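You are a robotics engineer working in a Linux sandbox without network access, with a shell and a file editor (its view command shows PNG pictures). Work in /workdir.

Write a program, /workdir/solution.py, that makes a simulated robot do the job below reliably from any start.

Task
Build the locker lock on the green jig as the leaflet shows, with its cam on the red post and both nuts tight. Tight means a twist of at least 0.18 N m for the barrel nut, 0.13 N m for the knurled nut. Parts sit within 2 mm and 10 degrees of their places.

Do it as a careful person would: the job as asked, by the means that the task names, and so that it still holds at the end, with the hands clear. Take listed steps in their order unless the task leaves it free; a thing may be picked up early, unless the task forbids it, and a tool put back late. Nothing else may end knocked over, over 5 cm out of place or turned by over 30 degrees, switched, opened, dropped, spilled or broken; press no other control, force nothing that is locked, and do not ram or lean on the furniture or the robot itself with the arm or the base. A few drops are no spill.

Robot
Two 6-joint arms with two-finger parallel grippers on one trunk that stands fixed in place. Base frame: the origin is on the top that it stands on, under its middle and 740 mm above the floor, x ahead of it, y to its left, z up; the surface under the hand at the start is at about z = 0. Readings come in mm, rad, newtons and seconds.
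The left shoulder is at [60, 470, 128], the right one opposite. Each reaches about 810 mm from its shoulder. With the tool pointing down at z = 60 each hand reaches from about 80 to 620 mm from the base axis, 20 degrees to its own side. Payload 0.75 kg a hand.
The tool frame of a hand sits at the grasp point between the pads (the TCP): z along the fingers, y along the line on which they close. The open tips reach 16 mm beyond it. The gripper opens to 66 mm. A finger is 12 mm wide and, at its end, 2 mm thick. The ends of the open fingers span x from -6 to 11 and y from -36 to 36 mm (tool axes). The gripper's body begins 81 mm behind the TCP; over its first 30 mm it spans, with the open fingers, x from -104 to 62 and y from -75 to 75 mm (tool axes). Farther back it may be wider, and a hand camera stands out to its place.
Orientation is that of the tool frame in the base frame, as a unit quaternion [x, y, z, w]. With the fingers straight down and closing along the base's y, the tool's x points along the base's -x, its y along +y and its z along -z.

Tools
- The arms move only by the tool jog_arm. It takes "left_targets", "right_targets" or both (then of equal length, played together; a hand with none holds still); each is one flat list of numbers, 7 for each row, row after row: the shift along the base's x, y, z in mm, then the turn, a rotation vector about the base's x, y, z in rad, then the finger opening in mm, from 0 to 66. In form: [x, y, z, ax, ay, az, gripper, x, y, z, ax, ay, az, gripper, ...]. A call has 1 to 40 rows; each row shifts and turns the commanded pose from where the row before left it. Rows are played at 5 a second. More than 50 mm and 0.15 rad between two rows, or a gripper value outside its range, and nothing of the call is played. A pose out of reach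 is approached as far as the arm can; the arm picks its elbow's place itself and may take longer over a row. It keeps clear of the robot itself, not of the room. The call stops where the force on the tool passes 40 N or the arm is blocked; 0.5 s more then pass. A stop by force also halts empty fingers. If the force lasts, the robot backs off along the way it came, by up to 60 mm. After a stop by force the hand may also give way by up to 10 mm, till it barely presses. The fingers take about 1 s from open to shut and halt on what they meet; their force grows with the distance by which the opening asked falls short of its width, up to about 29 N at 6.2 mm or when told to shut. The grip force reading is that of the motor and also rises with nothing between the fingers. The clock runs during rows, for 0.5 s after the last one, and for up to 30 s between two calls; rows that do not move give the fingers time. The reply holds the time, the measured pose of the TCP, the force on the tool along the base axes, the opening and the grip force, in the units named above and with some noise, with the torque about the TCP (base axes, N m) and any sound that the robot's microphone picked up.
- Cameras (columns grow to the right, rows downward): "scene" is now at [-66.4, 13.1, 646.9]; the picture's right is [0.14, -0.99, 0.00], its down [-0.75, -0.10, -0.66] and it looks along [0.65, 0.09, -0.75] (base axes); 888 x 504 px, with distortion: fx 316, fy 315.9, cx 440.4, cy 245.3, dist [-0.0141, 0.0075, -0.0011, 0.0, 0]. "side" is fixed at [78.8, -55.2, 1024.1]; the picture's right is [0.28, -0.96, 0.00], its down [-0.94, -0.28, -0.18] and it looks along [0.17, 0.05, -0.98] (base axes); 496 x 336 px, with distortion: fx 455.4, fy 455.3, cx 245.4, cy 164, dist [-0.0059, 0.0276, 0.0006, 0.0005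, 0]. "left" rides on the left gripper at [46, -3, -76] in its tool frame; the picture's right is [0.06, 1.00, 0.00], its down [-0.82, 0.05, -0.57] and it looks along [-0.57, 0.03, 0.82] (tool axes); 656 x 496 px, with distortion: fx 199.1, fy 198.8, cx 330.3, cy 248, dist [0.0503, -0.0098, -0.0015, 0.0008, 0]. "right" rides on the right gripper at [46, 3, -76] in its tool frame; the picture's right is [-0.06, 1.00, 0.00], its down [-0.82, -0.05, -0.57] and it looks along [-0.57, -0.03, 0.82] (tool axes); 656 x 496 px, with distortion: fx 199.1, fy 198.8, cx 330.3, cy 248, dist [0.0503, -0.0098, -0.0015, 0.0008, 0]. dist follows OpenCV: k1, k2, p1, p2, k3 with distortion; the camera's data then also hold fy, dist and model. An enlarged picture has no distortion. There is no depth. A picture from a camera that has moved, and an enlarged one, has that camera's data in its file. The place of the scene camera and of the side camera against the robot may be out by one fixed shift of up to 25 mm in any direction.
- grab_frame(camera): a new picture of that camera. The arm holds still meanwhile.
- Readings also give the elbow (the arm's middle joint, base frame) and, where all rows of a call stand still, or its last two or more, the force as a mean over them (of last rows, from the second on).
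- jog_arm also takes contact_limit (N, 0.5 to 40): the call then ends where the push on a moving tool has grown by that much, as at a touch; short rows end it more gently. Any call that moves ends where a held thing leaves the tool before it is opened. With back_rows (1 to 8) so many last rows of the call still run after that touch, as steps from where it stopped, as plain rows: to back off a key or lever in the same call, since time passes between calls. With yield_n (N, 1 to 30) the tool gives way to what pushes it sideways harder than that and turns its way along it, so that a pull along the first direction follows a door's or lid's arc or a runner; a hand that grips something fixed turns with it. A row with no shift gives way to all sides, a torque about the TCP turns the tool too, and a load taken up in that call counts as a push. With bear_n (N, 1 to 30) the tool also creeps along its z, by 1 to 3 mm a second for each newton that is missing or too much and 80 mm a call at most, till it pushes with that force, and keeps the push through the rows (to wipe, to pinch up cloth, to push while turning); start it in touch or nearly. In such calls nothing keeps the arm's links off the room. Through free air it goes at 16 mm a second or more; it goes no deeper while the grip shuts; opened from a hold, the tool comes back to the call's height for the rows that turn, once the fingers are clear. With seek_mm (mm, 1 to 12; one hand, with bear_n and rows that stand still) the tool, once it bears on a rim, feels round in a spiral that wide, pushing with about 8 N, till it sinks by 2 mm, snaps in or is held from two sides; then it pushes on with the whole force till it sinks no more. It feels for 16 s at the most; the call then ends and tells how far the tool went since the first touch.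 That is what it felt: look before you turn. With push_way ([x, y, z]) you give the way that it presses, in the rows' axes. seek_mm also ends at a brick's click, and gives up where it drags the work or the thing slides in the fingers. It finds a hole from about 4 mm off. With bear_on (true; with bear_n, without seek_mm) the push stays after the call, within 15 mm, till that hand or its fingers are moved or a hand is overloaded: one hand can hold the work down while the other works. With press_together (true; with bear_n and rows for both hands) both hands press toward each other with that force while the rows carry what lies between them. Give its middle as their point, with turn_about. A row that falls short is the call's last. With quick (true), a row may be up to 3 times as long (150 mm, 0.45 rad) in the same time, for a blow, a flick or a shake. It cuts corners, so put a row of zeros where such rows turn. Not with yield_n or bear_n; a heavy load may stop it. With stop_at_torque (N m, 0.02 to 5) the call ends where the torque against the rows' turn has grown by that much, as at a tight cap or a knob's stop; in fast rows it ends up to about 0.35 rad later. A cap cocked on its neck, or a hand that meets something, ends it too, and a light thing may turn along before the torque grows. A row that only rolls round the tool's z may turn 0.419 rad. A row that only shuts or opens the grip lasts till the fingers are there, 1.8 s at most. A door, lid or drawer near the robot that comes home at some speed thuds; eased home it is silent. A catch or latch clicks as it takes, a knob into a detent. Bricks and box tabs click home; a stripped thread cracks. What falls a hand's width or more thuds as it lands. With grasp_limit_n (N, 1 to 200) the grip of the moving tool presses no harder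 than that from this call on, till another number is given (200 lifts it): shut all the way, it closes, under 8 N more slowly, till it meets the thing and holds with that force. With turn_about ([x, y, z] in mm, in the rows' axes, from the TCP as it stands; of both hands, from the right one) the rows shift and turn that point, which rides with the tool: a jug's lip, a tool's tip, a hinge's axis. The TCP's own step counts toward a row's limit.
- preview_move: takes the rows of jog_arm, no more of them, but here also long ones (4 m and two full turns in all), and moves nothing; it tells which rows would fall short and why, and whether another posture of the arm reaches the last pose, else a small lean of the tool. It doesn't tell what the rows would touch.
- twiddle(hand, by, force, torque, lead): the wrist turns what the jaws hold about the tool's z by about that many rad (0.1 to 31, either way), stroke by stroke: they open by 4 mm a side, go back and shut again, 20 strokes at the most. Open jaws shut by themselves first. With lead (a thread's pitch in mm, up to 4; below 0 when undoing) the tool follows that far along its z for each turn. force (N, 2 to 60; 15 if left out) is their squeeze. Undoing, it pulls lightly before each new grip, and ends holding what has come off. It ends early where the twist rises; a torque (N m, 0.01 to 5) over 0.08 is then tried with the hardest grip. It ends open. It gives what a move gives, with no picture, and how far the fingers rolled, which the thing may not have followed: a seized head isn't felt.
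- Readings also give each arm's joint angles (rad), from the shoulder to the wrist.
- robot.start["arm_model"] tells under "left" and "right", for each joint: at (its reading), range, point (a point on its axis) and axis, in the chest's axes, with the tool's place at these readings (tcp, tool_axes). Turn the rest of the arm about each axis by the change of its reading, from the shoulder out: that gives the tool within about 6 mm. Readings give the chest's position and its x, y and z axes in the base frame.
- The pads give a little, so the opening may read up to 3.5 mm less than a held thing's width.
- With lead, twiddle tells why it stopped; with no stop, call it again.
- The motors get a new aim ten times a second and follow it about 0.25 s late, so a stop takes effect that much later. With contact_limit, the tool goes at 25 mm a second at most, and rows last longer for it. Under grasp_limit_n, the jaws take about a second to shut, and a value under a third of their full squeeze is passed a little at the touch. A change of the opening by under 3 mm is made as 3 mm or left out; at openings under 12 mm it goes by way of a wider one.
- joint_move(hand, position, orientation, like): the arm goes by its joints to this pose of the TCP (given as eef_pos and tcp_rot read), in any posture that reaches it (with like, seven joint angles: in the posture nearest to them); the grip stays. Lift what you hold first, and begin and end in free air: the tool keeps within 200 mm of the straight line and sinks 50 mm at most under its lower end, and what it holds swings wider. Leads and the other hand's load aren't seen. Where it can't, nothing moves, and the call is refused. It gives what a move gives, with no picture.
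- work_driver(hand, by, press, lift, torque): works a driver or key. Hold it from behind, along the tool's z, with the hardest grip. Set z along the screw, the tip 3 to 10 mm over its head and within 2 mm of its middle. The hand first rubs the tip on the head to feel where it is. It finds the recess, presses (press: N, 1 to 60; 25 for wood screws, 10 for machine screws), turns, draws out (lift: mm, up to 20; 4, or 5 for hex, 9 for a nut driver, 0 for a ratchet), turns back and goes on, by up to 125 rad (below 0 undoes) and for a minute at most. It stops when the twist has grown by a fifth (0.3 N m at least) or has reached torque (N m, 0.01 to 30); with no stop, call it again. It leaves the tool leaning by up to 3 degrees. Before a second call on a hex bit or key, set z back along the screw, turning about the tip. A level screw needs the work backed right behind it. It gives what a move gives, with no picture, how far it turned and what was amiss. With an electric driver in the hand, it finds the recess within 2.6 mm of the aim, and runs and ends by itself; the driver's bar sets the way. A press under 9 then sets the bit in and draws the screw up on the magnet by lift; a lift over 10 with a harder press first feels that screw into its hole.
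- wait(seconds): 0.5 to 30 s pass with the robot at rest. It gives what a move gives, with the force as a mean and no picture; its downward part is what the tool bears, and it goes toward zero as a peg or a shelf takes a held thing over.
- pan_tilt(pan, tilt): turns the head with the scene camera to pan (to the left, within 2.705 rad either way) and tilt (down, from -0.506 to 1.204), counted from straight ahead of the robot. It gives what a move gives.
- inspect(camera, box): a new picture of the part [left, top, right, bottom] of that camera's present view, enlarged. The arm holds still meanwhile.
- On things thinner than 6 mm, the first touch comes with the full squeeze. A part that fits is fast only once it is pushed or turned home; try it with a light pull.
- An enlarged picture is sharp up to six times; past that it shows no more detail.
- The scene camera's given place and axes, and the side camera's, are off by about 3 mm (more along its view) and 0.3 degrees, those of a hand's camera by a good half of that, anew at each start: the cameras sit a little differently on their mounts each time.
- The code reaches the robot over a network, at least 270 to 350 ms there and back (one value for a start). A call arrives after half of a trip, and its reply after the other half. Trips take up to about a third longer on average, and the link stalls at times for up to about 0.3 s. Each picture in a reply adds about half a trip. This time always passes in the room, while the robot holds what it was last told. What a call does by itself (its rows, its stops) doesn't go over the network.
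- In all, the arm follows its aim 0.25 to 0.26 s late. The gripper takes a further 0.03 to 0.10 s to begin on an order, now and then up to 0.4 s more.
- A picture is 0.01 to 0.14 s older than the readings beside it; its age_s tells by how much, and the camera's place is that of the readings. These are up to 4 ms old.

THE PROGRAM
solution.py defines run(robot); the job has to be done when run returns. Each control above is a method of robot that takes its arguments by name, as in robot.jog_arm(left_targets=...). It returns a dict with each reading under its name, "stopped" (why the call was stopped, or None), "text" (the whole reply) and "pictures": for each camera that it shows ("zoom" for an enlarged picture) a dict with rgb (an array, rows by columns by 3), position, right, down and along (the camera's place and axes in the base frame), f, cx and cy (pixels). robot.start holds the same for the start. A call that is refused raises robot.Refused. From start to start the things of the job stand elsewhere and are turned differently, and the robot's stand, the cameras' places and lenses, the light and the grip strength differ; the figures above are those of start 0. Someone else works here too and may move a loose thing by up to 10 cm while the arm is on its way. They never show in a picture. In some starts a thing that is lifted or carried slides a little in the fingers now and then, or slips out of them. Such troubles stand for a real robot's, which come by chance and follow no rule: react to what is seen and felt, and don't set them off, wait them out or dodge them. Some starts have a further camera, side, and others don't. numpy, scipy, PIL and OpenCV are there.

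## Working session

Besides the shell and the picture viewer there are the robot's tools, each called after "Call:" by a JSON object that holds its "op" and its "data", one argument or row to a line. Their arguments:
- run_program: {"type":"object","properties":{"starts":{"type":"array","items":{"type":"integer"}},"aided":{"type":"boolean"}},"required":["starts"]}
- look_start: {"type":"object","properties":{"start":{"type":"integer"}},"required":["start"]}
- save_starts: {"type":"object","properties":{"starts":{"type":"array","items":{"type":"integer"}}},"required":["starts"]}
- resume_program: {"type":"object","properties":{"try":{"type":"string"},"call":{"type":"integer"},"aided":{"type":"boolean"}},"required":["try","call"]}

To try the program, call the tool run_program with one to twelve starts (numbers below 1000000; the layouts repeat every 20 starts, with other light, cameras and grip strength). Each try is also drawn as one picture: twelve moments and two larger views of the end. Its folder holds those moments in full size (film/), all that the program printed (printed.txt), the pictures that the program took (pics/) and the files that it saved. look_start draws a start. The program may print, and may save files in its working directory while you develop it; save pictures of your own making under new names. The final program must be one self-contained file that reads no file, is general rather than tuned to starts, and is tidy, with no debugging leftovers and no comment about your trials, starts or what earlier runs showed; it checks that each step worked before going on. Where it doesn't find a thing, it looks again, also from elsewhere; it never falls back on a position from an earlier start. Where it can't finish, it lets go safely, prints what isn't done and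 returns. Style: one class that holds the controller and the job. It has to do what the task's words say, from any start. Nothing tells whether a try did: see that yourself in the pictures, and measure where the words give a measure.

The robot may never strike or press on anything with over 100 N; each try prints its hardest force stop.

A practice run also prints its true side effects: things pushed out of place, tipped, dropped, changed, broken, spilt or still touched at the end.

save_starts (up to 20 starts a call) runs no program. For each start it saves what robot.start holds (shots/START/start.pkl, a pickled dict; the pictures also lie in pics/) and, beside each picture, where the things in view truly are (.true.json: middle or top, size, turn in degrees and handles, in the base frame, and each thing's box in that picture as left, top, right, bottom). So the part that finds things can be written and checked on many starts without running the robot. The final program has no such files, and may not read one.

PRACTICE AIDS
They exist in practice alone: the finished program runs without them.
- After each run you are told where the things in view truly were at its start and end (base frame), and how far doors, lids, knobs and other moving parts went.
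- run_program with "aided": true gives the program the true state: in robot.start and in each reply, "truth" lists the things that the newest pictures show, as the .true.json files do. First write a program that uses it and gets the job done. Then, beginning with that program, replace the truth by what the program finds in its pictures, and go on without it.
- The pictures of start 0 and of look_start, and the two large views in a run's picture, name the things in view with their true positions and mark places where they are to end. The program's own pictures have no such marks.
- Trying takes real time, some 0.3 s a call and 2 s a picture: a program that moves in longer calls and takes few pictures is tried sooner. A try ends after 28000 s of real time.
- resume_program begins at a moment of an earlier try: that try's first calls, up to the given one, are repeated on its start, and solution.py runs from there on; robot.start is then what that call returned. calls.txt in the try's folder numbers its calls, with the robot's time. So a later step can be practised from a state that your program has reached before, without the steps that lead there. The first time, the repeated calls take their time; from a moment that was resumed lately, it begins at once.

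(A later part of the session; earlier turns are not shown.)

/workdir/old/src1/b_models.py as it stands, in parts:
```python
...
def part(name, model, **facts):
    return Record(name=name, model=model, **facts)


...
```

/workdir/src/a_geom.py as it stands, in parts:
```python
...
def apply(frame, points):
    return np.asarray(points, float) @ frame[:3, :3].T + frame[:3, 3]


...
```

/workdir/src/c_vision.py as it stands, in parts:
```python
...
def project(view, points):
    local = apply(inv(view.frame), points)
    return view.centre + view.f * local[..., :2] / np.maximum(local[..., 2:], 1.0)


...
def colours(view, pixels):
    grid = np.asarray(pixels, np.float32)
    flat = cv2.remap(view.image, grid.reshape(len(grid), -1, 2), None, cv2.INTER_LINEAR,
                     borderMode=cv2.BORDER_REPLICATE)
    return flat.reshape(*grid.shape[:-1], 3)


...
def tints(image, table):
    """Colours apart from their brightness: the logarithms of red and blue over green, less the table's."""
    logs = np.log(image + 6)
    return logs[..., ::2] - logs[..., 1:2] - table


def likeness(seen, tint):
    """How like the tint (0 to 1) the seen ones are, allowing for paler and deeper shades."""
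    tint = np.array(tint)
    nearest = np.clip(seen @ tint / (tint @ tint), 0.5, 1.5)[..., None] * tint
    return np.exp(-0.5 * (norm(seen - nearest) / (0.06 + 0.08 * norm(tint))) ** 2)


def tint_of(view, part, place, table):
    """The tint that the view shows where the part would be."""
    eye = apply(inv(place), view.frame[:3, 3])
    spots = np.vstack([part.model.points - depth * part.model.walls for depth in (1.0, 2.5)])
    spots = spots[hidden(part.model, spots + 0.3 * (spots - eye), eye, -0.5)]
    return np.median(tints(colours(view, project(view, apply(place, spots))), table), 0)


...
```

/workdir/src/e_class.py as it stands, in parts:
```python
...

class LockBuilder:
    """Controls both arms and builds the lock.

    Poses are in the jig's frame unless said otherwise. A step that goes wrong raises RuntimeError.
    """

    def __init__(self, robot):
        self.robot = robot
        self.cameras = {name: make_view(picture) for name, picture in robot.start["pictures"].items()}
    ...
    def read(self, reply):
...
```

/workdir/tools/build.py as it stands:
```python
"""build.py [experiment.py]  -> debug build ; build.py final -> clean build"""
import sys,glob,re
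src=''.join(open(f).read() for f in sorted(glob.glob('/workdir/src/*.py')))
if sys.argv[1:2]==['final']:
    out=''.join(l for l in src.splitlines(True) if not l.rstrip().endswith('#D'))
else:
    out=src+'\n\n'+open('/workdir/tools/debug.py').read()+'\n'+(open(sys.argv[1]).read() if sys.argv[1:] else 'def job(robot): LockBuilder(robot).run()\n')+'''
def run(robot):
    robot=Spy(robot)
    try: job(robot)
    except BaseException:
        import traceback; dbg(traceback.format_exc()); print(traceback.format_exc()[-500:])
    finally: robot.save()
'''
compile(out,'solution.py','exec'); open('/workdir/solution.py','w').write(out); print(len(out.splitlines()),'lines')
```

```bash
            for pixel, _ in peaks(cv2.GaussianBlur(red, (0, 0), 5), 12, 25):
                post = on_level(top, pixel, 35)
                guesses = [pose(post) @ spin(turn * DEG) @ pose((-48, 0, -35)) for turn in range(0, 360, 6)]
                found = search(self.view(None, around(post, 110)), JIG, guesses, 25, (20, 20, 20, 1e-4, 1e-4, 0.1),
                               shrink=4)
                dbg('jig', show(found.pose), found.score)  #D
                if found.score > 0.45:
                    self.scene_base = inv(found.pose)
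                    for arm in self.arms:
                        arm.base = rise(found.pose[2, 3]) @ self.scene_base
                    return
        raise RuntimeError("the jig is nowhere to be seen")

    def furnish(self):
        """Places the robot's stand and the bounds of the bench: its top, its sides, and the stock at its back."""
        left, right = (self.shoulder(arm) * (1, 1, 0) for arm in self.arms)
        base = pose((left + right) / 2, (0, 0, np.arctan2(right[0] - left[0], left[1] - right[1]))) @ pose((-60, 0, 0))
        self.stand = [(model, base @ frame) for model, frame in STAND]
        self.room = [(BLOCK, np.eye(4)), (BLOCK, pose((1295, 0, 135))),
                     (BLOCK, pose((0, max(left[1] + 125, 605), 0), (np.pi / 2, 0, 0))),
                     (BLOCK, pose((0, min(right[1] - 175, -655), 0), (-np.pi / 2, 0, 0)))]

    def find_leaflet(self):
        view = self.view(None, [(x, y, z) for x, z in ((90, 0), (330, 270)) for y in (-340, 340)])
        guesses = [pose((x, y, 0), (0, 0, turn * DEG)) @ LEAFLET_LEAN
                   for x in (130, 170, 210) for y in (-80, 0, 80) for turn in range(-18, 19, 3)]
        found = search(view, LEAFLET, guesses, 60, (20, 20, 10, 0.01, 0.02, 0.05), shrink=3, tries=10)
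        self.leaflets = [(LEAFLET, found.pose)] if found.score > 0.45 else []
        dbg('leaflet', found.score, show(found.pose))  #D

    def find_boards(self, top):
        self.boards = []
        wood = likeness(tints(top.image, top.table), (0.19, -0.12)) * open_ground(top, self.leaflets + self.stand, [])
        for pixel, height in peaks(cv2.GaussianBlur(wood.astype(np.float32), (0, 0), 30), 3, 130):
            middle = on_level(top, pixel, 10) * (1, 1, 0)
            found = search(top, BOARD, [pose(middle, (0, 0, turn * DEG)) for turn in range(0, 180, 3)], 60,
                           (9, 9, 0.1, 1e-4, 1e-4, 0.1))
            dbg('board', height, found.score, show(found.pose))  #D
            if found.score > 0.45:
                self.boards.append((BOARD, found.pose))

    def sight_jig(self, arm):
        view, fingers = self.view(arm, around((5, 0, 10), 95)), self.screens(arm)[1:]
        spread = (15, 15, 15, 0.1, 0.1, 0.1)
        found = search(view, JIG, [spin(turn * DEG) for turn in range(-12, 13, 4)], 45, spread, fingers, shrink=4)
        found = fit(view, JIG, found.pose, spread, fingers, (12, 6, 3, 2))
        dbg('sight', arm.hand, show(found.pose), found.score)  #D
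        if found.score > 0.42:
            arm.sightings.append((arm.joints, inv(view.frame) @ found.pose))
            self.adjust(arm)

    def adjust(self, arm):
        """Finds the joints' offsets, the camera's mount and the arm's base from its sightings of the jig."""
        doubts = np.array([1e-5, 0.004, 0.004, 0.05, 0.05, 0.05, 2.5, 2.5, 2.5, 0.002, 0.002, 0.002])

        def misfit(values):
            arm.offsets, arm.mount = values[:6], moved(arm.given_mount, values[6:12])
            arm.base = pose((*values[12:14], 0), (0, 0, values[14]))
            errors = [gap(np.eye(4), self.tool(arm, joints) @ arm.mount @ seen) for joints, seen in arm.sightings]
            return np.r_[(errors / np.repeat([0.2, 0.003], 3)).ravel(), values[:12] / doubts]

        misfit(least_squares(misfit, np.r_[np.zeros(12), arm.base[:2, 3], yaw_of(arm.base)], method="lm").x)

    def calibrate(self, arm):
        """Looks at the jig from several postures to learn where the hand truly is."""
        self.make_way(arm)
        side = arm.side
        stations = [((0, 70 * side, 125), 0, 0), ((0, 0, 110), 0.35, 0), ((0, 0, 90), 0, 0),
                    ((0, 0, 85), 0, -1.4 * side), ((0, 0, 90), 0, -2.6 * side)]
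        for count, (place, lean, turn) in enumerate(stations * 2, 1):
            self.travel(arm, pose(place, (0, lean, 0)) @ spin(turn) @ DOWN)
            self.sight_jig(arm)
            if len(arm.sightings) >= (5 if count < 10 else 3):
                dbg('calibrated', arm.hand, arm.offsets * 1000, d6(gap(arm.given_mount, arm.mount)), show(arm.base))  #D
                return
        raise RuntimeError(f"the {arm.hand} hand's camera does not see the jig")

    def support(self, view, point):
        """Where the line of sight through the point meets the table or what stands on it."""
        spots = on_level(view, project(view, point), np.arange(60.5, -1, -1)[:, None])
        things = self.room[:1] + self.boards + self.stands + [(JIG, np.eye(4))] + self.fitted
        return spots[np.argmax(distance(things, spots) < 0)] + UP / 2

    def settle(self, view, part, place):
        """The place, moved along the line of sight till the part rests on something."""
        foot = apply(place, part.middle)
        foot[2] = apply(place, part.points)[:, 2].min()
        height = self.support(view, foot)[2]
        height += part.stand if abs(height - BOARD.height) < 1 else 0
        return pose(on_level(view, project(view, foot), height) - foot) @ place

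    def find_part(self, arm, top, part):
        """Looks closely at the places of the top view that look most like the part."""
        mask = open_ground(top, self.leaflets + self.stand + self.loose(),
                           self.boards + [(JIG, np.eye(4))] + self.fitted)
        fits, highest = [Record(score=0.0)], 0.0
        for pixel, height in peaks(promise_of(top, part.tint, mask), 8, int(1.5 * part.size)):
            highest = max(highest, height)
            if height < 0.012 or (best(fits).score > 0.5 and (height < 0.4 * highest or len(fits) > 3)):
                break
            guess = self.settle(top, part, pose(on_level(top, pixel, 10) - part.middle))
            view = self.view(arm, around(apply(guess, part.middle), 2 * part.size + 10))
            found = recognise(view, part, guess, part.size + 4, self.screens(arm) + self.boards, unsure=1.5)
            like = likeness(tint_of(view, part, found.pose, top.table), part.tint)
            fits.append(Record(pose=self.settle(view, part, found.pose), score=found.score * (0.5 + 0.5 * like)))
            dbg('  cand', part.name, f'{height:.3f}', found.score, like, tint_of(view, part, found.pose, top.table), off(self, part, fits[-1].pose))  #D
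        if best(fits).score > 0.36:
            self.lying[part.name] = best(fits).pose
        dbg('found', part.name, best(fits).score, off(self, part, best(fits).pose) if part.name in self.lying else 'NOTHING')  #D

    def find_parts(self, arm, top):
        """Looks for the loose parts that are not known, those of a plain colour last."""
        for part in sorted(PARTS[len(self.fitted):], key=lambda part: (norm(part.tint) < 0.3, -part.width)):
            if part.name not in self.lying:
                self.find_part(arm, top, part)
        snap('top', top, self.loose() + self.boards + self.leaflets + self.stand)  #D

    def survey(self):
        """Finds all loose things anew with the scene camera."""
        self.park(*self.arms)
        self.lying = {}
        self.find_leaflet()
        top = self.overview(None, (-330, -520), (300, 500))
        self.find_boards(top)
        self.find_parts(None, top)

    def locate(self, part):
        """Makes sure that the part's place is known. What the scene camera misses, the hands look for."""
        if part.name not in self.lying:
            self.survey()
        for arm in self.arms:
            for swing, radius in ((0.5, 300), (1.1, 440), (1.5, 290)):
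                if part.name in self.lying:
                    return
                self.make_way(arm)
                middle = (self.shoulder(arm) + radius * heading(-arm.side * swing))[:2]
                arm.opening = 66.0
                self.travel(arm, pose((*middle, 200), (0, 0, -arm.side * swing)) @ DOWN)
                self.find_parts(arm, self.overview(arm, middle - 260, middle + 260))
        if part.name not in self.lying:
            raise RuntimeError(f"the {part.name} is nowhere to be seen")

E
cat > src/g_job.py <<'E'
    # ------------------------------------------------------------ picking

    def look_for(self, arm, part, place):
        """The part's pose as the hand camera sees it near the place. Things close by are placed anew as well."""
        middle = apply(place, part.middle)
        view = self.view(arm, around(middle, part.size + 24))
        found = recognise(view, part, place, 18, self.screens(arm) + self.boards, heights=(-8, 0, 8))
        dbg('look', part.name, found.score, show(found.pose), d6(gap(place, found.pose)), off(self, part, found.pose)); snap('look', view, [(part.model, found.pose)], self.screens(arm))  #D
        if found.score < 0.42:
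            raise RuntimeError(f"the {part.name} is not where it was")
        for other in PARTS:
            known = self.lying.get(other.name)
            if known is not None and norm(apply(known, other.middle) - middle) < part.size + other.size + 15:
                del self.lying[other.name]
                near = recognise(view, other, known, 8, self.screens(arm) + [(part.model, found.pose)])
                self.lying[other.name] = near.pose if near.score > 0.5 else known
        return found.pose

    def look_again(self, arm, part, place, radius, spread):
        """The best fit of the part close to the place, in a new picture of the hand camera."""
        view = self.view(arm, around(apply(place, part.middle), part.size + radius + 3))
        found = search(view, part.model, [place], radius, spread, self.screens(arm))
        snap('again', view, [(part.model, found.pose)], self.screens(arm))  #D
        if found.score < 0.55:
            found = best([found, recognise(view, part, place, radius + 3, self.screens(arm), (-4, 0, 4), 3.0)])
        dbg('again', part.name, found.score, show(found.pose), d6(gap(place, found.pose)))  #D
        return found

    def grasps(self, part, place):
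        """The ways to grip the part, each with a cost that grows as it serves less well for fitting it."""
        rounds = np.arctan2(place[2, 1], place[2, 0]) * (tilt_of(place) > 0.06) + np.arange(24) * 15 * DEG
        turns = [(0, turn) for turn in (rounds if part.jaws is None else np.multiply(part.jaws, DEG))]
        if part.model is BARREL:
            turns += [(6, turn) for turn in rounds if abs(np.sin(turn)) > 0.7]
        for cost, turn in turns:
            for pitch in (0, 15, 28, 40, 50, 58, 65, 72, 85, 100, 120, 140, 160):
                for sign in {np.sign(pitch), -np.sign(pitch)}:
                    grip = make_grip(part, turn, sign * pitch * DEG)
                    lean = tilt_of(place @ inv(grip) @ DOWN) / DEG
                    if lean < 52:
                        yield cost + pitch / 4 + 8 * (pitch > 72) + (lean / 30) ** 2, grip

    def plan_grasp(self, part, place, arms, hovering=False):
        """The arm, the grip and the opening with which the part is best taken."""
        plan = Record(cost=np.inf)
        for cost, grip in sorted(self.grasps(part, place), key=lambda grasp: grasp[0]):
            target = rise(2.4) @ place @ inv(grip)
            for arm in arms:
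                radius = norm((apply(target, (0, 0, -200)) - self.shoulder(arm))[:2])
                known = cost + max(radius - 500, 220 - radius, 0) / 25 + 0.5 * arm.parked + sum(
                    6 for other, tried in self.tried if other is arm and norm(gap(tried, target) * TURN_WEIGHT) < 20)
                if known > plan.cost:
                    continue
                postures = [self.solve(arm, target @ rise(-back)) for back in (0, HOVER)]
                if any(joints is None for joints in postures):
                    continue
                known += 0.4 * abs(postures[0][ROLL] - hovering * arm.joints[ROLL]) * (1 + 3 * hovering)
                for extra, narrow in ((14, 0), (9, 1.5), (6, 4)):
                    points = finger_points(part.width, part.width + extra)
                    crowding, spare = self.crowding(arm, np.linspace(*postures, 3), points)
                    total = known + narrow + crowding + 10 * max(-spare, 0)
                    if spare > -2 and total < plan.cost:
                        plan = Record(cost=total, arm=arm, grip=grip, opening=part.width + extra)
                    if crowding < 1.5:
                        break
        if plan.cost == np.inf:
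            raise RuntimeError(f"there is no room to grip the {part.name}")
        dbg('plan', part.name, plan.arm.hand, plan.cost, 'open', plan.opening, 'pitch', tilt_of(plan.grip @ DOWN) / DEG, 'tool', show(place @ inv(plan.grip) @ DOWN))  #D
        return plan

    def way_out(self, part, place):
        """The shift to the side that frees the part from under its neighbours."""
        shifts = [np.zeros(3), *around((0, 0, 0), 5), *around((0, 0, 0), 10)]
        ways = np.array([[shift / 2 + UP] + [shift + up * UP for up in range(1, 16, 2)] for shift in shifts])
        points = apply(place, part.model.points[::3]) + ways[:, :, None]
        if distance(self.loose(), points[0]).min() > 0.7:
            return shifts[0]
        rubs = np.maximum(1 - distance(self.obstacles(), points), 0).sum((1, 2))
        return shifts[np.argmin(rubs + 0.05 * norm(shifts))]

    def pick(self, part):
        """Picks the part up and returns the arm that holds it."""
        place = self.lying.pop(part.name)
        plan = self.plan_grasp(part, place, self.arms)
        arm = plan.arm
        for _ in range(3):
            self.lying[part.name] = place
            self.make_way(arm)
            arm.opening = min(plan.opening + 12, 66)
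            self.travel(arm, place @ inv(plan.grip) @ rise(-HOVER))
            place = self.look_for(arm, part, self.lying.pop(part.name))
            plan = self.plan_grasp(part, place, [arm], hovering=True)
            if norm(gap(self.tool(arm), place @ inv(plan.grip) @ rise(-HOVER)) * TURN_WEIGHT) < 25:
                break
        self.tried.append((arm, place @ inv(plan.grip)))
        arm.opening = plan.opening
        self.glide(arm, *(place @ inv(plan.grip) @ rise(-back) for back in (HOVER - 3, 11)), pace=10)
        lean = 0.05 if tilt_of(place) > 0.06 else 0.003
        found = self.look_again(arm, part, place, 3, (2, 2, 1.5, lean, lean, 0.05))
        if found.score < 0.4 or norm(gap(place, found.pose)[:3]) > 5:
            raise RuntimeError(f"the {part.name} has moved")
        place = found.pose @ spin(self.idle_turn(part, inv(found.pose) @ place))
        self.steer(arm, rise(4) @ place @ inv(plan.grip), slack=1.0)
        self.sink(arm, place @ inv(plan.grip))
        self.set_jaws(arm, 0, grasp_limit_n=200)
        dbg('width', arm.width, d6(gap(plan.grip, inv(self.tool(arm)) @ place)))  #D
        if abs(arm.width + 1 - part.width) > 3.5:
            raise RuntimeError(f"the jaws missed the {part.name}")
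        arm.part, arm.grip = part, inv(self.tool(arm)) @ place
        arm.grip[1, 3] = plan.grip[1, 3]
        aside = pose(self.way_out(part, place) + UP) @ self.tool(arm)
        dbg('aside', (aside - self.tool(arm))[:3, 3])  #D
        self.glide(arm, aside, rise(HOVER - 5) @ aside, pace=8)
        if part.stand and abs(place[2, 3] - BOARD.height - part.stand) < 2:
            self.stands.append((part.model, rise(-part.model.height - 1) @ place))
        self.check_grip(arm)
        return arm

    def idle_turn(self, part, frame):
        """The turn about the part's axis that is nearest to the frame's and leaves the part looking the same."""
        return yaw_of(frame) - (wrap(yaw_of(frame), part.period) if part.period else 0)

    def held(self, arm):
        return self.tool(arm) @ arm.grip

    def check_grip(self, arm):
        """Finds how the part now lies in the fingers."""
        part, place = arm.part, self.held(arm)
        if arm.width < 2:
            raise RuntimeError(f"the {part.name} slipped out")
        found = self.look_again(arm, part, place, 5, (2, 2, 1.5, 0.08, 0.08, 0.08))
        if found.score < 0.35:
            raise RuntimeError(f"the {part.name} cannot be made out in the fingers")
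        arm.grip = inv(self.tool(arm)) @ found.pose @ spin(self.idle_turn(part, inv(found.pose) @ place))

    def release(self, arm):
        """Lets go, draws back a little, and returns where the part has come to rest."""
        part, place = arm.part, self.held(arm)
        arm.part = None
        self.set_jaws(arm, arm.width + 12)
        self.glide(arm, self.tool(arm) @ rise(-10), pace=5)
        return self.look_again(arm, part, place, 5, (1.5, 1.5, 3, 0.05, 0.05, 0.08))

    def resting_poses(self, arm):
        """Tool poses, with their costs, that put the held part down on a free place: upright, or else on its side."""
        part, shoulder, things = arm.part, self.shoulder(arm), self.obstacles()[1:]
        spots = lattice((-200, 200), (-420, 420), (5, 5))[::2]
        radii = norm((spots - shoulder)[:, :2])
        costs = (np.maximum(75 - distance(things, spots), 0) / 4 + np.maximum(np.abs(radii - 310) - 40, 0) / 20
                 + np.maximum(shoulder[0] - 60 - spots[:, 0], 0) / 10 + norm(spots - self.held(arm)[:3, 3]) / 150)
        upright = np.arctan2(-arm.grip[0, 2], -arm.grip[2, 2])
        tilts = [(tilt / 2, tilt) for tilt in (0, 7, 14, 21)] + [(25 + abs(tilt - 100) / 5, tilt) for tilt in (100, 115)]
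        for _ in range(5):
            spot = np.argmin(costs)
            for cost, tilt in tilts:
                lean = np.sign(upright) * tilt * DEG - upright
                for turn in np.arange(12) * 30 * DEG if abs(lean) < 56 * DEG else ():
                    tool = spin(turn) @ DOWN @ pose(turn=(0, lean, 0))
                    lowest = apply(tool, np.vstack([apply(arm.grip, part.points), finger_points(arm.width)]))[:, 2].min()
                    shift = (spots[spot] - apply(tool @ arm.grip, part.middle)) * (1, 1, 0) - lowest * UP
                    outward = (tool @ arm.grip)[:2, 2] @ (spots[spot] - shoulder)[:2] / radii[spot]
                    yield costs[spot] + cost - 3 * outward * (tilt > 90), pose(shift) @ tool
            costs[norm(spots - spots[spot]) < 60] += 50

    def set_down(self, arm):
        """Puts the held part on the table, where it can be gripped better."""
        part, least, target = arm.part, np.inf, None
        for cost, tool in sorted(self.resting_poses(arm), key=lambda option: option[0]):
            if cost > least:
                break
            postures = [self.solve(arm, frame) for frame in (tool, rise(HOVER) @ tool, tool @ rise(-HOVER))]
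            if all(joints is not None for joints in postures):
                crowding, spare = self.crowding(arm, postures, finger_points(arm.width + 12), 2.0)
                cost += crowding + 0.3 * np.abs(postures[0] - arm.joints).sum()
                if spare > -1.5 and cost < least:
                    least, target = cost, tool
        if target is None:
            raise RuntimeError(f"there is no place to put the {part.name} down")
        dbg('setdown', least, show(target @ DOWN), 'part', show(target @ arm.grip))  #D
        self.travel(arm, rise(HOVER) @ target)
        self.glide(arm, rise(6) @ target, pace=10)
        self.sink(arm, rise(-1) @ target)
        found = self.release(arm)
        self.glide(arm, self.tool(arm) @ rise(10 - HOVER), pace=10)
        if found.score > 0.45:
            self.lying[part.name] = found.pose

    # ------------------------------------------------------------ fitting

    def stroke_range(self, arm, part):
        """The widest range of wrist turns, counted in the sense that tightens, that is free over the lock."""
        joints = self.solve(arm, rise(part.seat + part.pinch[2] + part.reach[2]) @ DOWN)
        if joints is None:
            raise RuntimeError(f"the lock is out of the {arm.hand} arm's reach")
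        runs = [[]]
        for turn in np.linspace(-2.8, 2.8, 29):
            if self.crowding(arm, [np.r_[joints[:ROLL], -arm.side * turn]], [(0, 0, -50)])[1] > 3:
                runs[-1].append(turn)
            else:
                runs.append([])
        turns = max(runs, key=len)
        if len(turns) < 10:
            raise RuntimeError(f"there is no room to turn the {part.name}")
        return turns[0], turns[-1]

    def plan_fit(self, arm):
        """The held part's place in the lock, turned as suits the arm best; None if this grip will not do."""
        part, pitch = arm.part, tilt_of(arm.grip @ DOWN)
        if pitch > 32 * DEG or part.pitch and (pitch > 4 * DEG or norm(arm.grip[:2, 3]) > 1.6):
            return None
        roll = -arm.side * (self.stroke_range(arm, part)[0] + 0.5) if part.pitch else 0
        least, result = np.inf, None
        for turn in np.arange(0, 359 * DEG, part.period or 30 * DEG):
            target = rise(part.seat) @ spin(turn)
            postures = [self.solve(arm, rise(up) @ target @ inv(arm.grip)) for up in (4, ABOVE - part.seat)]
            if all(joints is not None for joints in postures):
                crowding, spare = self.crowding(arm, postures, finger_points(part.width + 6), 2.0)
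                cost = crowding + abs(postures[0][ROLL] - roll)
                if spare > -1 and cost < least:
                    least, result = cost, target
        return result

    def sight_lock(self, arm, target):
        """The target, set right by what the hand camera sees of the lock from beside the held part."""
        part = arm.part
        over = rise(ABOVE - part.seat) @ target @ inv(arm.grip)
        aside = [pose(over[:3, :2] @ (-15, side * (part.width / 2 + 12)) * (1, 1, 0)) @ over for side in (-1, 1)]
        self.travel(arm, min(aside, key=lambda frame: norm(frame[:3, 3] - self.shoulder(arm))))
        screens = self.screens(arm) + [(part.model, self.held(arm))]
        model, place = screens[min(len(self.fitted), 2 if part.model is PLATE else 1)]
        screens = [thing for thing in screens if thing[0] is not model]
        view = self.view(arm, around((0, 0, 48), 25) if self.fitted else around((0, 0, 28), 55))
        found = search(view, model, [place @ spin(turn) for turn in (0, -0.12, 0.12)], 3,
                       (1.5, 1.5, 0.5, 0.003, 0.003, 0.1), screens, tries=6, least=0.1)
        dbg('lock', found.score, show(found.pose)); snap('lock', view, [(model, found.pose)], screens)  #D
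        if found.score < 0.35:
            return target
        keyed = part.model in (DRIVE, CAM)
        return pose((*found.pose[:2, 3], 0), (0, 0, keyed * wrap(yaw_of(found.pose), np.pi / 2))) @ target

    def wiggle(self, arm, target, radius, twist):
        """Circles the held part about the target's axis while it bears lightly."""
        rates, used = self.rates(arm, arm.grip), [WAIST, SHOULDER, WRIST, ROLL]
        error = gap(self.held(arm), target)[[0, 1, 2, 5]] * (1, 1, 0, 1)
        aims, before = [], np.zeros(6)
        for angle, share in zip(np.arange(8) * 2 * np.pi / 6, [1] * 7 + [0]):
            change = np.zeros(6)
            sway = share * np.array([radius * np.cos(angle), radius * np.sin(angle), 0, twist * np.sin(2 * angle)])
            change[used] = np.linalg.solve(rates[[0, 1, 2, 5]][:, used], error + sway - (0, 0, 2.5, 0))
            aims.append(self.aim(arm, arm.joints + change, change - before * (np.arange(6) != SHOULDER)))
            before = change
        self.play(arm, aims)
        dbg('  wiggle', radius, d6(gap(target, self.held(arm))), self.robot.last[arm.hand + '_force'][2])  #D

    def insert(self, arm, target):
        """Lowers the held part into the lock, feeling about for its way wherever it catches."""
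        part = arm.part
        target = self.sight_lock(arm, target)
        self.glide(arm, rise(ABOVE - 5 - part.seat) @ target @ inv(arm.grip))
        self.check_grip(arm)
        targets = [target]
        if part.model is PLUG:
            # The slot is hidden under the plug and may run either way across its square.
            targets.append(target @ spin(-arm.side * np.copysign(np.pi / 2, arm.joints[ROLL])))
        for radii in ((0.5, 0.9), (0.7, 1.2, 1.7), (0.9, 1.5, 2.2)):
            for target in targets:
                entry = rise(part.entry - part.seat) @ target
                if self.fitted and self.held(arm)[2, 3] > STUD:
                    self.steer(arm, rise(STUD + 2 - part.seat) @ target, arm.grip, slack=0.7)
                    if part.width > 25 or part.model is BARREL:
                        self.glide(arm, rise(6) @ entry @ inv(arm.grip), pace=4)
                else:
                    lifted = rise(max(part.entry + 4 - self.held(arm)[2, 3], 0)) @ self.tool(arm)
                    self.glide(arm, lifted, rise(4) @ entry @ inv(arm.grip), pace=8)
                    self.check_grip(arm)
                self.sink(arm, rise(3) @ entry, arm.grip)
                self.steer(arm, rise(2) @ entry, arm.grip)
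                self.sink(arm, target, arm.grip)
                for radius in radii:
                    if self.held(arm)[2, 3] > part.past:
                        self.wiggle(arm, target, radius, 0.04 * radius * (not part.pitch))
                        self.sink(arm, target, arm.grip)
                self.check_grip(arm)
                dbg('inserted', part.name, show(self.held(arm)))  #D
                if self.held(arm)[2, 3] < part.past:
                    return
        raise RuntimeError(f"the {part.name} does not go on")

    def tighten(self, arm, last):
        """Turns the nut on in small steps with the hardest grip. Tells whether it became tight."""
        self.jog(arm, [np.zeros(6)] * 3, grasp_limit_n=200)
        torques = [0.0]
        while -arm.side * arm.joints[ROLL] < last + 0.1 and len(torques) < 20:
            torques.append(self.roll(arm, 0.03)[arm.hand + "_wrist_torque"][2])
            dbg('  tighten', arm.joints[ROLL], torques[-1], 'lag', 1000 * gap(arm.reading, arm.command)[5], 'w', arm.width, show(self.tool(arm) @ DOWN))  #D
            if np.mean(torques[-2:]) > arm.part.torque:
                return True
        return False

    def screw(self, arm):
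        """Runs the nut down its thread stroke by stroke and tightens it. Returns where it is then seen."""
        part, place = arm.part, self.held(arm)
        first, last = self.stroke_range(arm, part)
        for _ in range(int(130 / (last - first - 1))):
            lead = part.pitch * (last + arm.side * arm.joints[ROLL]) / (2 * np.pi)
            press = np.eye(6)[SHOULDER] * 0.002
            self.play(arm, [self.aim(arm, arm.joints + press, press)])
            pace = 0.4 if place[2, 3] - lead > part.seat + 0.8 else 0.14
            stopped = self.roll(arm, last + arm.side * arm.joints[ROLL], pace, stop_at_torque=0.08)["stopped"]
            dbg('stroke', pace, bool(stopped), arm.joints[ROLL], show(self.tool(arm) @ DOWN), 'w', arm.width, self.robot.last[arm.hand + '_wrist_torque'][2], self.robot.last[arm.hand + '_force'][2])  #D
            tight = stopped and self.tighten(arm, last)
            arm.part = None
            self.set_jaws(arm, part.width + 15)
            if stopped:
                self.glide(arm, rise(10) @ self.tool(arm), pace=5)
                self.reset_command(arm)
            elif self.tool(arm)[2, 3] < part.seat + 18:
                self.glide(arm, rise(3) @ self.tool(arm))
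            if not tight:
                self.roll(arm, first + 0.35 + arm.side * arm.joints[ROLL])
            found = self.look_again(arm, part, rise(max(place[2, 3] - lead, part.seat)) @ spin(yaw_of(place)), 3,
                                    (1.5, 1.5, 3, 0.05, 0.05, 0.08))
            place = found.pose
            if tight or found.score < 0.4 or norm(place[:2, 3]) > 3 or tilt_of(place) > 0.15:
                found.tight = tight
                return found
            start = yaw_of(self.tool(arm) @ DOWN) - (first + 0.35 + arm.side * arm.joints[ROLL])
            turn = start + (wrap(yaw_of(place) + part.jaws[0] * DEG - start, part.period) if part.jaws else 0)
            target = pose(place[:3, 3] + UP) @ inv(make_grip(part, turn))
            self.steer(arm, target, slack=0.7)
            self.set_jaws(arm, 0, grasp_limit_n=14)
            if abs(arm.width + 0.5 - part.width) > 3:
                raise RuntimeError(f"the jaws missed the {part.name} on its thread")
            arm.part, arm.grip = part, inv(self.tool(arm)) @ place
        raise RuntimeError(f"the {part.name} does not get tight")

    def fit_part(self, arm, target):
        """Puts the held part into the lock and checks that it sits there."""
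        part = arm.part
        self.insert(arm, target)
        found = self.screw(arm) if part.pitch else self.release(arm)
        dbg('RELEASED', part.name, found.score, show(found.pose), off(self, part, found.pose))  #D
        self.glide(arm, rise(ABOVE + 15 - self.tool(arm)[2, 3]) @ self.tool(arm))
        place = found.pose
        if found.score < 0.4:
            raise RuntimeError(f"the {part.name} is not to be seen in the lock")
        if (abs(place[2, 3] - part.seat) > 1.4 or norm(place[:2, 3]) > 2.5 or tilt_of(place) > 5 * DEG
                or part.pitch and not found.tight):
            self.lying[part.name] = place
            raise RuntimeError(f"the {part.name} does not sit right")
        self.fitted.append((part.model, rise(part.seat) @ spin(yaw_of(place))))

    # ------------------------------------------------------------ the whole job

    def get_ready(self):
        for arm in self.arms:
            self.reset_command(arm)
            goal = self.solve(arm, pose((345, 470 * arm.side, 175)) @ DOWN)
            self.follow(arm, self.route(arm, np.linspace(self.via(arm, arm.joints, 200, (285, 285)), goal, 5), 30))
            arm.parked = True
        self.find_jig()
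        self.furnish()
        self.find_leaflet()
        for arm in self.arms:
            self.calibrate(arm)
        self.furnish()

    def recover(self, arm):
        """Brings the arm into free air with empty jaws, putting down what it still holds."""
        if arm.parked:
            return
        if not arm.part or arm.width < 2:
            arm.part = None
            self.set_jaws(arm, max(arm.width + 8, arm.opening))
        self.glide(arm, rise(30) @ self.tool(arm), pace=8)
        self.reset_command(arm)
        if arm.part:
            self.set_down(arm)

    def add(self, part):
        """Fetches the part and fits it, beginning anew from wherever it is when something goes wrong."""
        self.tried = []
        for _ in range(6):
            try:
                self.locate(part)
                arm = self.pick(part)
                target = self.plan_fit(arm)
                if target is not None:
                    return self.fit_part(arm, target)
                self.set_down(arm)
            except (RuntimeError, self.robot.Refused) as trouble:
                print(f"Trying again: {trouble}.")
                dbg('TROUBLE', trouble)  #D
                for arm in self.arms:
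                    self.recover(arm)
        raise RuntimeError(f"the {part.name} could not be fitted")

    def run(self):
        self.get_ready()
        for part in PARTS:
            dump(self, part.name.replace(' ', '_'))  #D
            self.add(part)
        self.park(*self.arms)


def run(robot):
    LockBuilder(robot).run()
E
rm src/f_job.py
cat >> tools/debug.py <<'E'
NAMES=dict(zip([p.name for p in PARTS],['locker plug','threaded barrel','door plate','large washer','barrel nut','drive washer','locking cam','knurled nut']))
def off(b,part,T):
    t=b.robot.truth.get(NAMES[part.name])
    if not t or not b.stand: return f'at {apply(T,part.middle).round()} tilt {tilt_of(T)/DEG:.0f}'
    e=apply(T,part.middle)-apply(b.stand[0][1],t['centre'])
    return f"off {e.round(1)} tilt {tilt_of(T)/DEG:.0f}/{t.get('tilt',0)} yaw {yaw_of(T)/DEG:.0f}/{t['yaw']}"+(' WRONG' if norm(e[:2])>15 else '')
def dump(b,name):
    pickle.dump({k:({n:Record(**{**vars(c),'image':None}) for n,c in v.items()} if k=='cameras' else v) for k,v in vars(b).items() if k!='robot'},open(name+'.pkl','wb')); dbg('DUMP',name,'clock',b.robot.last['clock'])
E
python - <<'E'
s=open('/workdir/tools/debug.py').read()
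s=s.replace("'truth')))[:600]","'truth','stops so far','hardest press')))[:300]")
open('/workdir/tools/debug.py','w').write(s)
s=open('/workdir/src/g_job.py').read()
s=s.replace("keyed = part.model in (DRIVE, CAM)","keyed = part.model is DRIVE or part.model is CAM")
open('/workdir/src/g_job.py','w').write(s)
E
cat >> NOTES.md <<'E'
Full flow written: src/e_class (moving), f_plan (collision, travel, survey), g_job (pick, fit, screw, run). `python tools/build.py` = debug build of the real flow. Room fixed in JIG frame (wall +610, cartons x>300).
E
python tools/build.py
```

```text
1568 lines
```

Call:
{"op": "run_program", "data": {
  "starts": [16],
  "aided": true
}}

```text
start 16: the program ran to its end; ended at 96 s after 57 calls; force stops 0; side effects: none; picture: runs/017_start16/film.png
truly, at the start (base frame, mm): locker plug middle [349.0, 94.0, 17.0], turned 71.0 degrees; threaded barrel middle [368.0, -171.0, 9.0], turned -136.0 degrees; door plate middle [126.0, 157.0, 21.0], turned -78.0 degrees; large washer middle [218.0, -140.0, 20.0], turned -86.0 degrees; drive washer middle [222.0, -195.0, 20.0], turned -86.0 degrees; locking cam middle [244.0, -249.0, 21.0], turned -86.0 degrees; barrel nut middle [151.0, -152.0, 4.0], turned 40.0 degrees; knurled nut middle [357.0, -246.0, 5.0], turned -51.0 degrees; leaflet middle [525.0, -75.0, 133.0], turned -88.0 degrees; washer board middle [248.0, -193.0, 10.0], turned -86.0 degrees; locker parts board middle [154.0, 163.0, 10.0], turned -78.0 degrees; sealed carton middle [570.0, 424.0, 98.0], turned -99.0 degrees
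truly, at the end (base frame, mm): locker plug middle [349.0, 94.0, 17.0], turned 71.0 degrees; threaded barrel middle [368.0, -171.0, 9.0], turned -136.0 degrees; door plate middle [126.0, 157.0, 21.0], turned -78.0 degrees; large washer middle [218.0, -140.0, 20.0], turned -86.0 degrees; drive washer middle [222.0, -195.0, 20.0], turned -86.0 degrees; locking cam middle [244.0, -249.0, 21.0], turned -86.0 degrees; barrel nut middle [151.0, -152.0, 4.0], turned 40.0 degrees; knurled nut middle [357.0, -246.0, 5.0], turned -51.0 degrees; sealed carton middle [570.0, 424.0, 98.0], turned -99.0 degrees; sealed carton middle [570.0, -460.0, 33.0], turned -86.0 degrees; sealed carton middle [570.0, 430.0, 33.0], turned -94.0 degrees; washer board middle [248.0, -193.0, 10.0], turned -86.0 degrees; sealed carton middle [570.0, -775.0, 33.0], turned -94.0 degrees; locker parts board middle [154.0, 163.0, 10.0], turned -78.0 degrees; leaflet middle [525.0, -75.0, 133.0], turned -88.0 degrees
~~~~~~~~~~~~~~~~~~~~~^^
  File "solution.py", line 1517, in run
    self.add(part)
    ~~~~~~~~^^^^^^
  File "solution.py", line 1501, in add
    arm = self.pick(part)
  File "solution.py", line 1199, in pick
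    plan = self.plan_grasp(part, place, self.arms)
  File "solution.py", line 1169, in plan_grasp
    postures = [self.solve(arm, target @ rise(-back)) for back in (0, HOVER)]
                                                                      ^^^^^
NameError: name 'HOVER' is not defined
```

```bash
cd /workdir && grep -vE "\]   (glide|steer|sink|travel)" $(tools/last)/debug.txt | cut -c1-170 | head -90
```

```text
[11] jig [221.46 -17.95  13.04] yaw -0.4 lean [-0. -0.] 0.74
[12] leaflet 0.97 [214.98 -67.01   4.7 ] yaw 1.6 lean [-49.9  -1.4]
[14] sight left [-3.89 10.9  -4.22] yaw 1.0 lean [-0.1 -0.7] 0.67
[16] sight left [-1.24  0.8  -0.6 ] yaw -0.1 lean [ 0.  -0.2] 0.73
[18] sight left [0.27 0.01 0.09] yaw -0.1 lean [-0.1  0. ] 0.70
[20] sight left [1.9  0.37 0.2 ] yaw -0.1 lean [-0.1 -0.1] 0.71
[22] sight left [ 0.1   0.37 -0.07] yaw 0.1 lean [-0.  -0.2] 0.71
[22] calibrated left [  0.    -1.82   0.57   9.19  -8.72 -12.63] [ 0.81 -0.91 -2.78 -0.07 -0.12  0.  ] [-214.96   10.93    0.  ] yaw 0.1 lean [0. 0.]
[25] sight right [-2.79 12.1  -2.62] yaw 1.3 lean [-2.6  0.4] 0.73
[27] sight right [-0.09  0.11 -0.53] yaw 0.0 lean [-0.  0.] 0.78
[29] sight right [-0.92 -0.26 -0.63] yaw 0.1 lean [-0.1 -0.1] 0.77
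[31] sight right [-0.78 -0.25 -0.03] yaw 0.0 lean [-0.2 -0.2] 0.73
[33] sight right [-0.19 -0.47 -0.12] yaw -0.0 lean [0.1 0.1] 0.77
[33] calibrated right [-0.   -3.5  -2.28 42.65 19.38 -4.19] [ 0.05 -1.37  0.11 -0.08  0.1   0.  ] [-204.44    8.02    0.  ] yaw -0.5 lean [0. 0.]
[33] DUMP plug clock 65.70
[35] leaflet 0.97 [214.99 -67.01   4.69] yaw 1.6 lean [-49.9  -1.4]
[39] board 0.84 0.83 [  33.02 -183.17   -0.04] yaw 4.0 lean [ 0. -0.]
[39] board 0.69 0.81 [-61.02 172.11  -0.01] yaw 12.3 lean [ 0. -0.]
[39] board 0.46 0.10 [234.52 433.58   0.  ] yaw 26.4 lean [-0. -0.]
[40]   cand door plate 0.256 0.24 0.02 [-0.  0.] off [150.1 -77.3 -19.7] tilt 0/0 yaw 90/-78.0 WRONG
[41]   cand door plate 0.163 0.79 0.93 [-0.34  0.44] off [-1.1 -0.3  0.3] tilt 0/0 yaw 12/-78.0
[41] found door plate 0.76 off [-1.1 -0.3  0.3] tilt 0/0 yaw 12/-78.0
[42]   cand barrel nut 0.326 0.84 0.92 [ 0.14 -0.64] off [-3.8  0.8 -0.5] tilt 0/0 yaw 100/40.0
[43]   cand barrel nut 0.266 0.35 0.06 [ 0.01 -0.01] off [196.7 -90.5   8.4] tilt 40/0 yaw 166/40.0 WRONG
[44]   cand barrel nut 0.137 0.84 0.92 [ 0.14 -0.64] off [-3.9  0.7 -0.5] tilt 0/0 yaw 40/40.0
[44] found barrel nut 0.81 off [-3.8  0.8 -0.5] tilt 0/0 yaw 100/40.0
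[45]   cand knurled nut 0.264 0.89 1.00 [ 0.17 -0.71] off [-4.2 -1.2 -0.5] tilt 0/0 yaw -0/-51.0
[45] found knurled nut 0.88 off [-4.2 -1.2 -0.5] tilt 0/0 yaw -0/-51.0
[46]   cand drive washer 0.253 0.84 1.00 [ 0.55 -0.35] off [-4.3 -0.4  0.1] tilt 0/0 yaw 94/-86.0
[47]   cand drive washer 0.133 0.57 0.00 [-0.08  0.17] off [ -3.9 -55.9   0.1] tilt 0/0 yaw 93/-86.0 WRONG
[48]   cand drive washer 0.115 0.85 0.99 [ 0.55 -0.35] off [-4.3 -0.4  0.1] tilt 0/0 yaw 94/-86.0
[48] found drive washer 0.84 off [-4.3 -0.4  0.1] tilt 0/0 yaw 94/-86.0
[49]   cand plug 0.262 0.79 0.47 [-0.09  0.16] off [-1.8 -1.7  0.7] tilt 0/0 yaw 71/71.0
[49] found plug 0.58 off [-1.8 -1.7  0.7] tilt 0/0 yaw 71/71.0
[50]   cand large washer 0.253 0.22 0.00 [ 0.16 -0.09] off [   1.7 -110.9    0. ] tilt 0/0 yaw 0/-86.0 WRONG
[51]   cand large washer 0.192 0.43 0.93 [-0.01  0.05] off [145.9 -31.7 -15.1] tilt 14/0 yaw 108/-86.0 WRONG
[52]   cand large washer 0.146 0.81 0.80 [-0.1  0.2] off [-3.7 -0.6  0. ] tilt 0/0 yaw -0/-86.0
[52] found large washer 0.73 off [-3.7 -0.6  0. ] tilt 0/0 yaw -0/-86.0
[53]   cand barrel 0.214 0.68 0.99 [-0.01  0.02] off [-4.3 -1.6 -0.5] tilt 0/0 yaw 133/-136.0
[54]   cand barrel 0.174 0.22 0.75 [0.05 0.03] off [-153.1  -78.8    9.5] tilt 0/0 yaw 130/-136.0 WRONG
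[55]   cand barrel 0.086 0.52 0.02 [ 0.13 -0.1 ] off [-105.   -93.4   13.6] tilt 115/0 yaw -134/-136.0 WRONG
[55] found barrel 0.67 off [-4.3 -1.6 -0.5] tilt 0/0 yaw 133/-136.0
[56]   cand cam 0.253 0.92 1.00 [-0.08  0.17] off [-4.2 -0.  -0.3] tilt 0/0 yaw 4/-86.0
[57]   cand cam 0.123 0.86 1.00 [-0.08  0.17] off [-4.5 -0.  -0.3] tilt 0/0 yaw 4/-86.0
[57] found cam 0.92 off [-4.2 -0.  -0.3] tilt 0/0 yaw 4/-86.0
[57] Traceback (most recent call last):
  File "solution.py", line 1565, in run
    try: job(robot)
         ~~~^^^^^^^
  File "solution.py", line 1561, in job
    def job(robot): LockBuilder(robot).run()
                    ~~~~~~~~~~~~~~~~~~~~~~^^
  File "solution.py", line 1517, in run
    self.add(part)
    ~~~~~~~~^^^^^^
  File "solution.py", line 1501, in add
    arm = self.pick(part)
  File "solution.py", line 1199, in pick
    plan = self.plan_grasp(part, place, self.arms)
  File "solution.py", line 1169, in plan_grasp
    postures = [self.solve(arm, target @ rise(-back)) for back in (0, HOVER)]
                                                                      ^^^^^
NameError: name 'HOVER' is not defined

[57] calls 57 real 81 in robot 63
```

```bash
cd /workdir && python - <<'E'
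s=open('src/e_class.py').read()
s=s.replace('''class LockBuilder:''','''HOVER = 42  # how far back from a grip the hand looks and waits
STUD = 63.1  # the height of the lock's top
ABOVE = 73  # the height at which a part is brought over the lock
TURN_WEIGHT = np.repeat([1, 60], 3)  # makes one measure, in mm, of a shift and a turn


class LockBuilder:''')
open('src/e_class.py','w').write(s)
s=open('src/c_vision.py').read()
s=s.replace('''def tint_of(view, part, place, table):
    """The tint that the view shows where the part would be."""''','''def tint_match(view, part, place, table):
    """How like the part's tint (0 to 1) a good share of the view is where the part would be."""''')
s=s.replace("return np.median(tints(colours(view, project(view, apply(place, spots))), table), 0)","return np.quantile(likeness(tints(colours(view, project(view, apply(place, spots))), table), part.tint), 0.6)")
open('src/c_vision.py','w').write(s)
s=open('src/f_plan.py').read()
s=s.replace("like = likeness(tint_of(view, part, found.pose, top.table), part.tint)","like = tint_match(view, part, found.pose, top.table)").replace("like, tint_of(view, part, found.pose, top.table), off","like, off")
open('src/f_plan.py','w').write(s)
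s=open('tools/build.py').read()
s+='''
import symtable,builtins
top=symtable.symtable(out,'s','exec'); G={x.get_name() for x in top.get_symbols() if x.is_assigned() or x.is_imported()}|set(dir(builtins))
def walk(t):
    for x in t.get_symbols():
        if x.is_global() and x.is_referenced() and x.get_name() not in G: print('UNDEFINED',x.get_name(),'in',t.get_name())
    for c in t.get_children(): walk(c)
walk(top)
for m in set(re.findall(r'self\\.(\\w+)\\(',out)):
    if f'def {m}(' not in out: print('NO METHOD',m)
for m in re.findall(r'def (\\w+)\\(',src):
    if len(re.findall(r'\\b'+m+r'\\b',src))<2 and m!='__init__': print('UNUSED',m)
'''
open('tools/build.py','w').write(s)
E
python tools/build.py
```

```text
1574 lines
```

Call:
{"op": "run_program", "data": {
  "starts": [16],
  "aided": true
}}

```text
start 16: the program ran to its end; ended at 93 s after 55 calls; force stops 0; side effects: none; picture: runs/018_start16/film.png
truly, at the start (base frame, mm): locker plug middle [349.0, 94.0, 17.0], turned 71.0 degrees; threaded barrel middle [368.0, -171.0, 9.0], turned -136.0 degrees; door plate middle [126.0, 157.0, 21.0], turned -78.0 degrees; large washer middle [218.0, -140.0, 20.0], turned -86.0 degrees; drive washer middle [222.0, -195.0, 20.0], turned -86.0 degrees; locking cam middle [244.0, -249.0, 21.0], turned -86.0 degrees; barrel nut middle [151.0, -152.0, 4.0], turned 40.0 degrees; knurled nut middle [357.0, -246.0, 5.0], turned -51.0 degrees; leaflet middle [525.0, -75.0, 133.0], turned -88.0 degrees; washer board middle [248.0, -193.0, 10.0], turned -86.0 degrees; locker parts board middle [154.0, 163.0, 10.0], turned -78.0 degrees; sealed carton middle [570.0, 424.0, 98.0], turned -99.0 degrees
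truly, at the end (base frame, mm): locker plug middle [349.0, 94.0, 17.0], turned 71.0 degrees; threaded barrel middle [368.0, -171.0, 9.0], turned -136.0 degrees; door plate middle [126.0, 157.0, 21.0], turned -78.0 degrees; large washer middle [218.0, -140.0, 20.0], turned -86.0 degrees; drive washer middle [222.0, -195.0, 20.0], turned -86.0 degrees; locking cam middle [244.0, -249.0, 21.0], turned -86.0 degrees; barrel nut middle [151.0, -152.0, 4.0], turned 40.0 degrees; knurled nut middle [357.0, -246.0, 5.0], turned -51.0 degrees; sealed carton middle [570.0, 424.0, 98.0], turned -99.0 degrees; sealed carton middle [570.0, -460.0, 33.0], turned -86.0 degrees; sealed carton middle [570.0, 430.0, 33.0], turned -94.0 degrees; washer board middle [248.0, -193.0, 10.0], turned -86.0 degrees; sealed carton middle [570.0, -775.0, 33.0], turned -94.0 degrees; locker parts board middle [154.0, 163.0, 10.0], turned -78.0 degrees; leaflet middle [525.0, -75.0, 133.0], turned -88.0 degrees
tion.py", line 611, in tint_match
    return np.quantile(likeness(tints(colours(view, project(view, apply(place, spots))), table), part.tint), 0.6)
                                      ~~~~~~~^^^^^^^^^^^^^^^^^^^^^^^^^^^^^^^^^^^^^^^^^^
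  File "solution.py", line 426, in colours
    flat = cv2.remap(view.image, grid.reshape(len(grid), -1, 2), None, cv2.INTER_LINEAR,
                                 ~~~~~~~~~~~~^^^^^^^^^^^^^^^^^^
ValueError: cannot reshape array of size 0 into shape (0,newaxis,2)
```

```bash
cd /workdir && grep -vE "\]   (glide|steer|sink|travel|cand)|sight|found|board|leaflet|calibrated|aside" $(tools/last)/debug.txt | cut -c1-150 | head -150
```

```text
[11] jig [221.45 -17.86  12.92] yaw -0.4 lean [-0. -0.] 0.73
[33] DUMP plug clock 65.60
[55] Traceback (most recent call last):
  File "solution.py", line 1571, in run
    try: job(robot)
         ~~~^^^^^^^
  File "solution.py", line 1567, in job
    def job(robot): LockBuilder(robot).run()
                    ~~~~~~~~~~~~~~~~~~~~~~^^
  File "solution.py", line 1523, in run
    self.add(part)
    ~~~~~~~~^^^^^^
  File "solution.py", line 1506, in add
    self.locate(part)
    ~~~~~~~~~~~^^^^^^
  File "solution.py", line 1109, in locate
    self.survey()
    ~~~~~~~~~~~^^
  File "solution.py", line 1104, in survey
    self.find_parts(None, top)
    ~~~~~~~~~~~~~~~^^^^^^^^^^^
  File "solution.py", line 1094, in find_parts
    self.find_part(arm, top, part)
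    ~~~~~~~~~~~~~~^^^^^^^^^^^^^^^^
  File "solution.py", line 1083, in find_part
  File "solution.py", line 611, in tint_match
    return np.quantile(likeness(tints(colours(view, project(view, apply(place, spots))), table), part.tint), 0.6)
                                      ~~~~~~~^^^^^^^^^^^^^^^^^^^^^^^^^^^^^^^^^^^^^^^^^^
  File "solution.py", line 426, in colours
    flat = cv2.remap(view.image, grid.reshape(len(grid), -1, 2), None, cv2.INTER_LINEAR,
                                 ~~~~~~~~~~~~^^^^^^^^^^^^^^^^^^
ValueError: cannot reshape array of size 0 into shape (0,newaxis,2)

[55] calls 55 real 84 in robot 68
```

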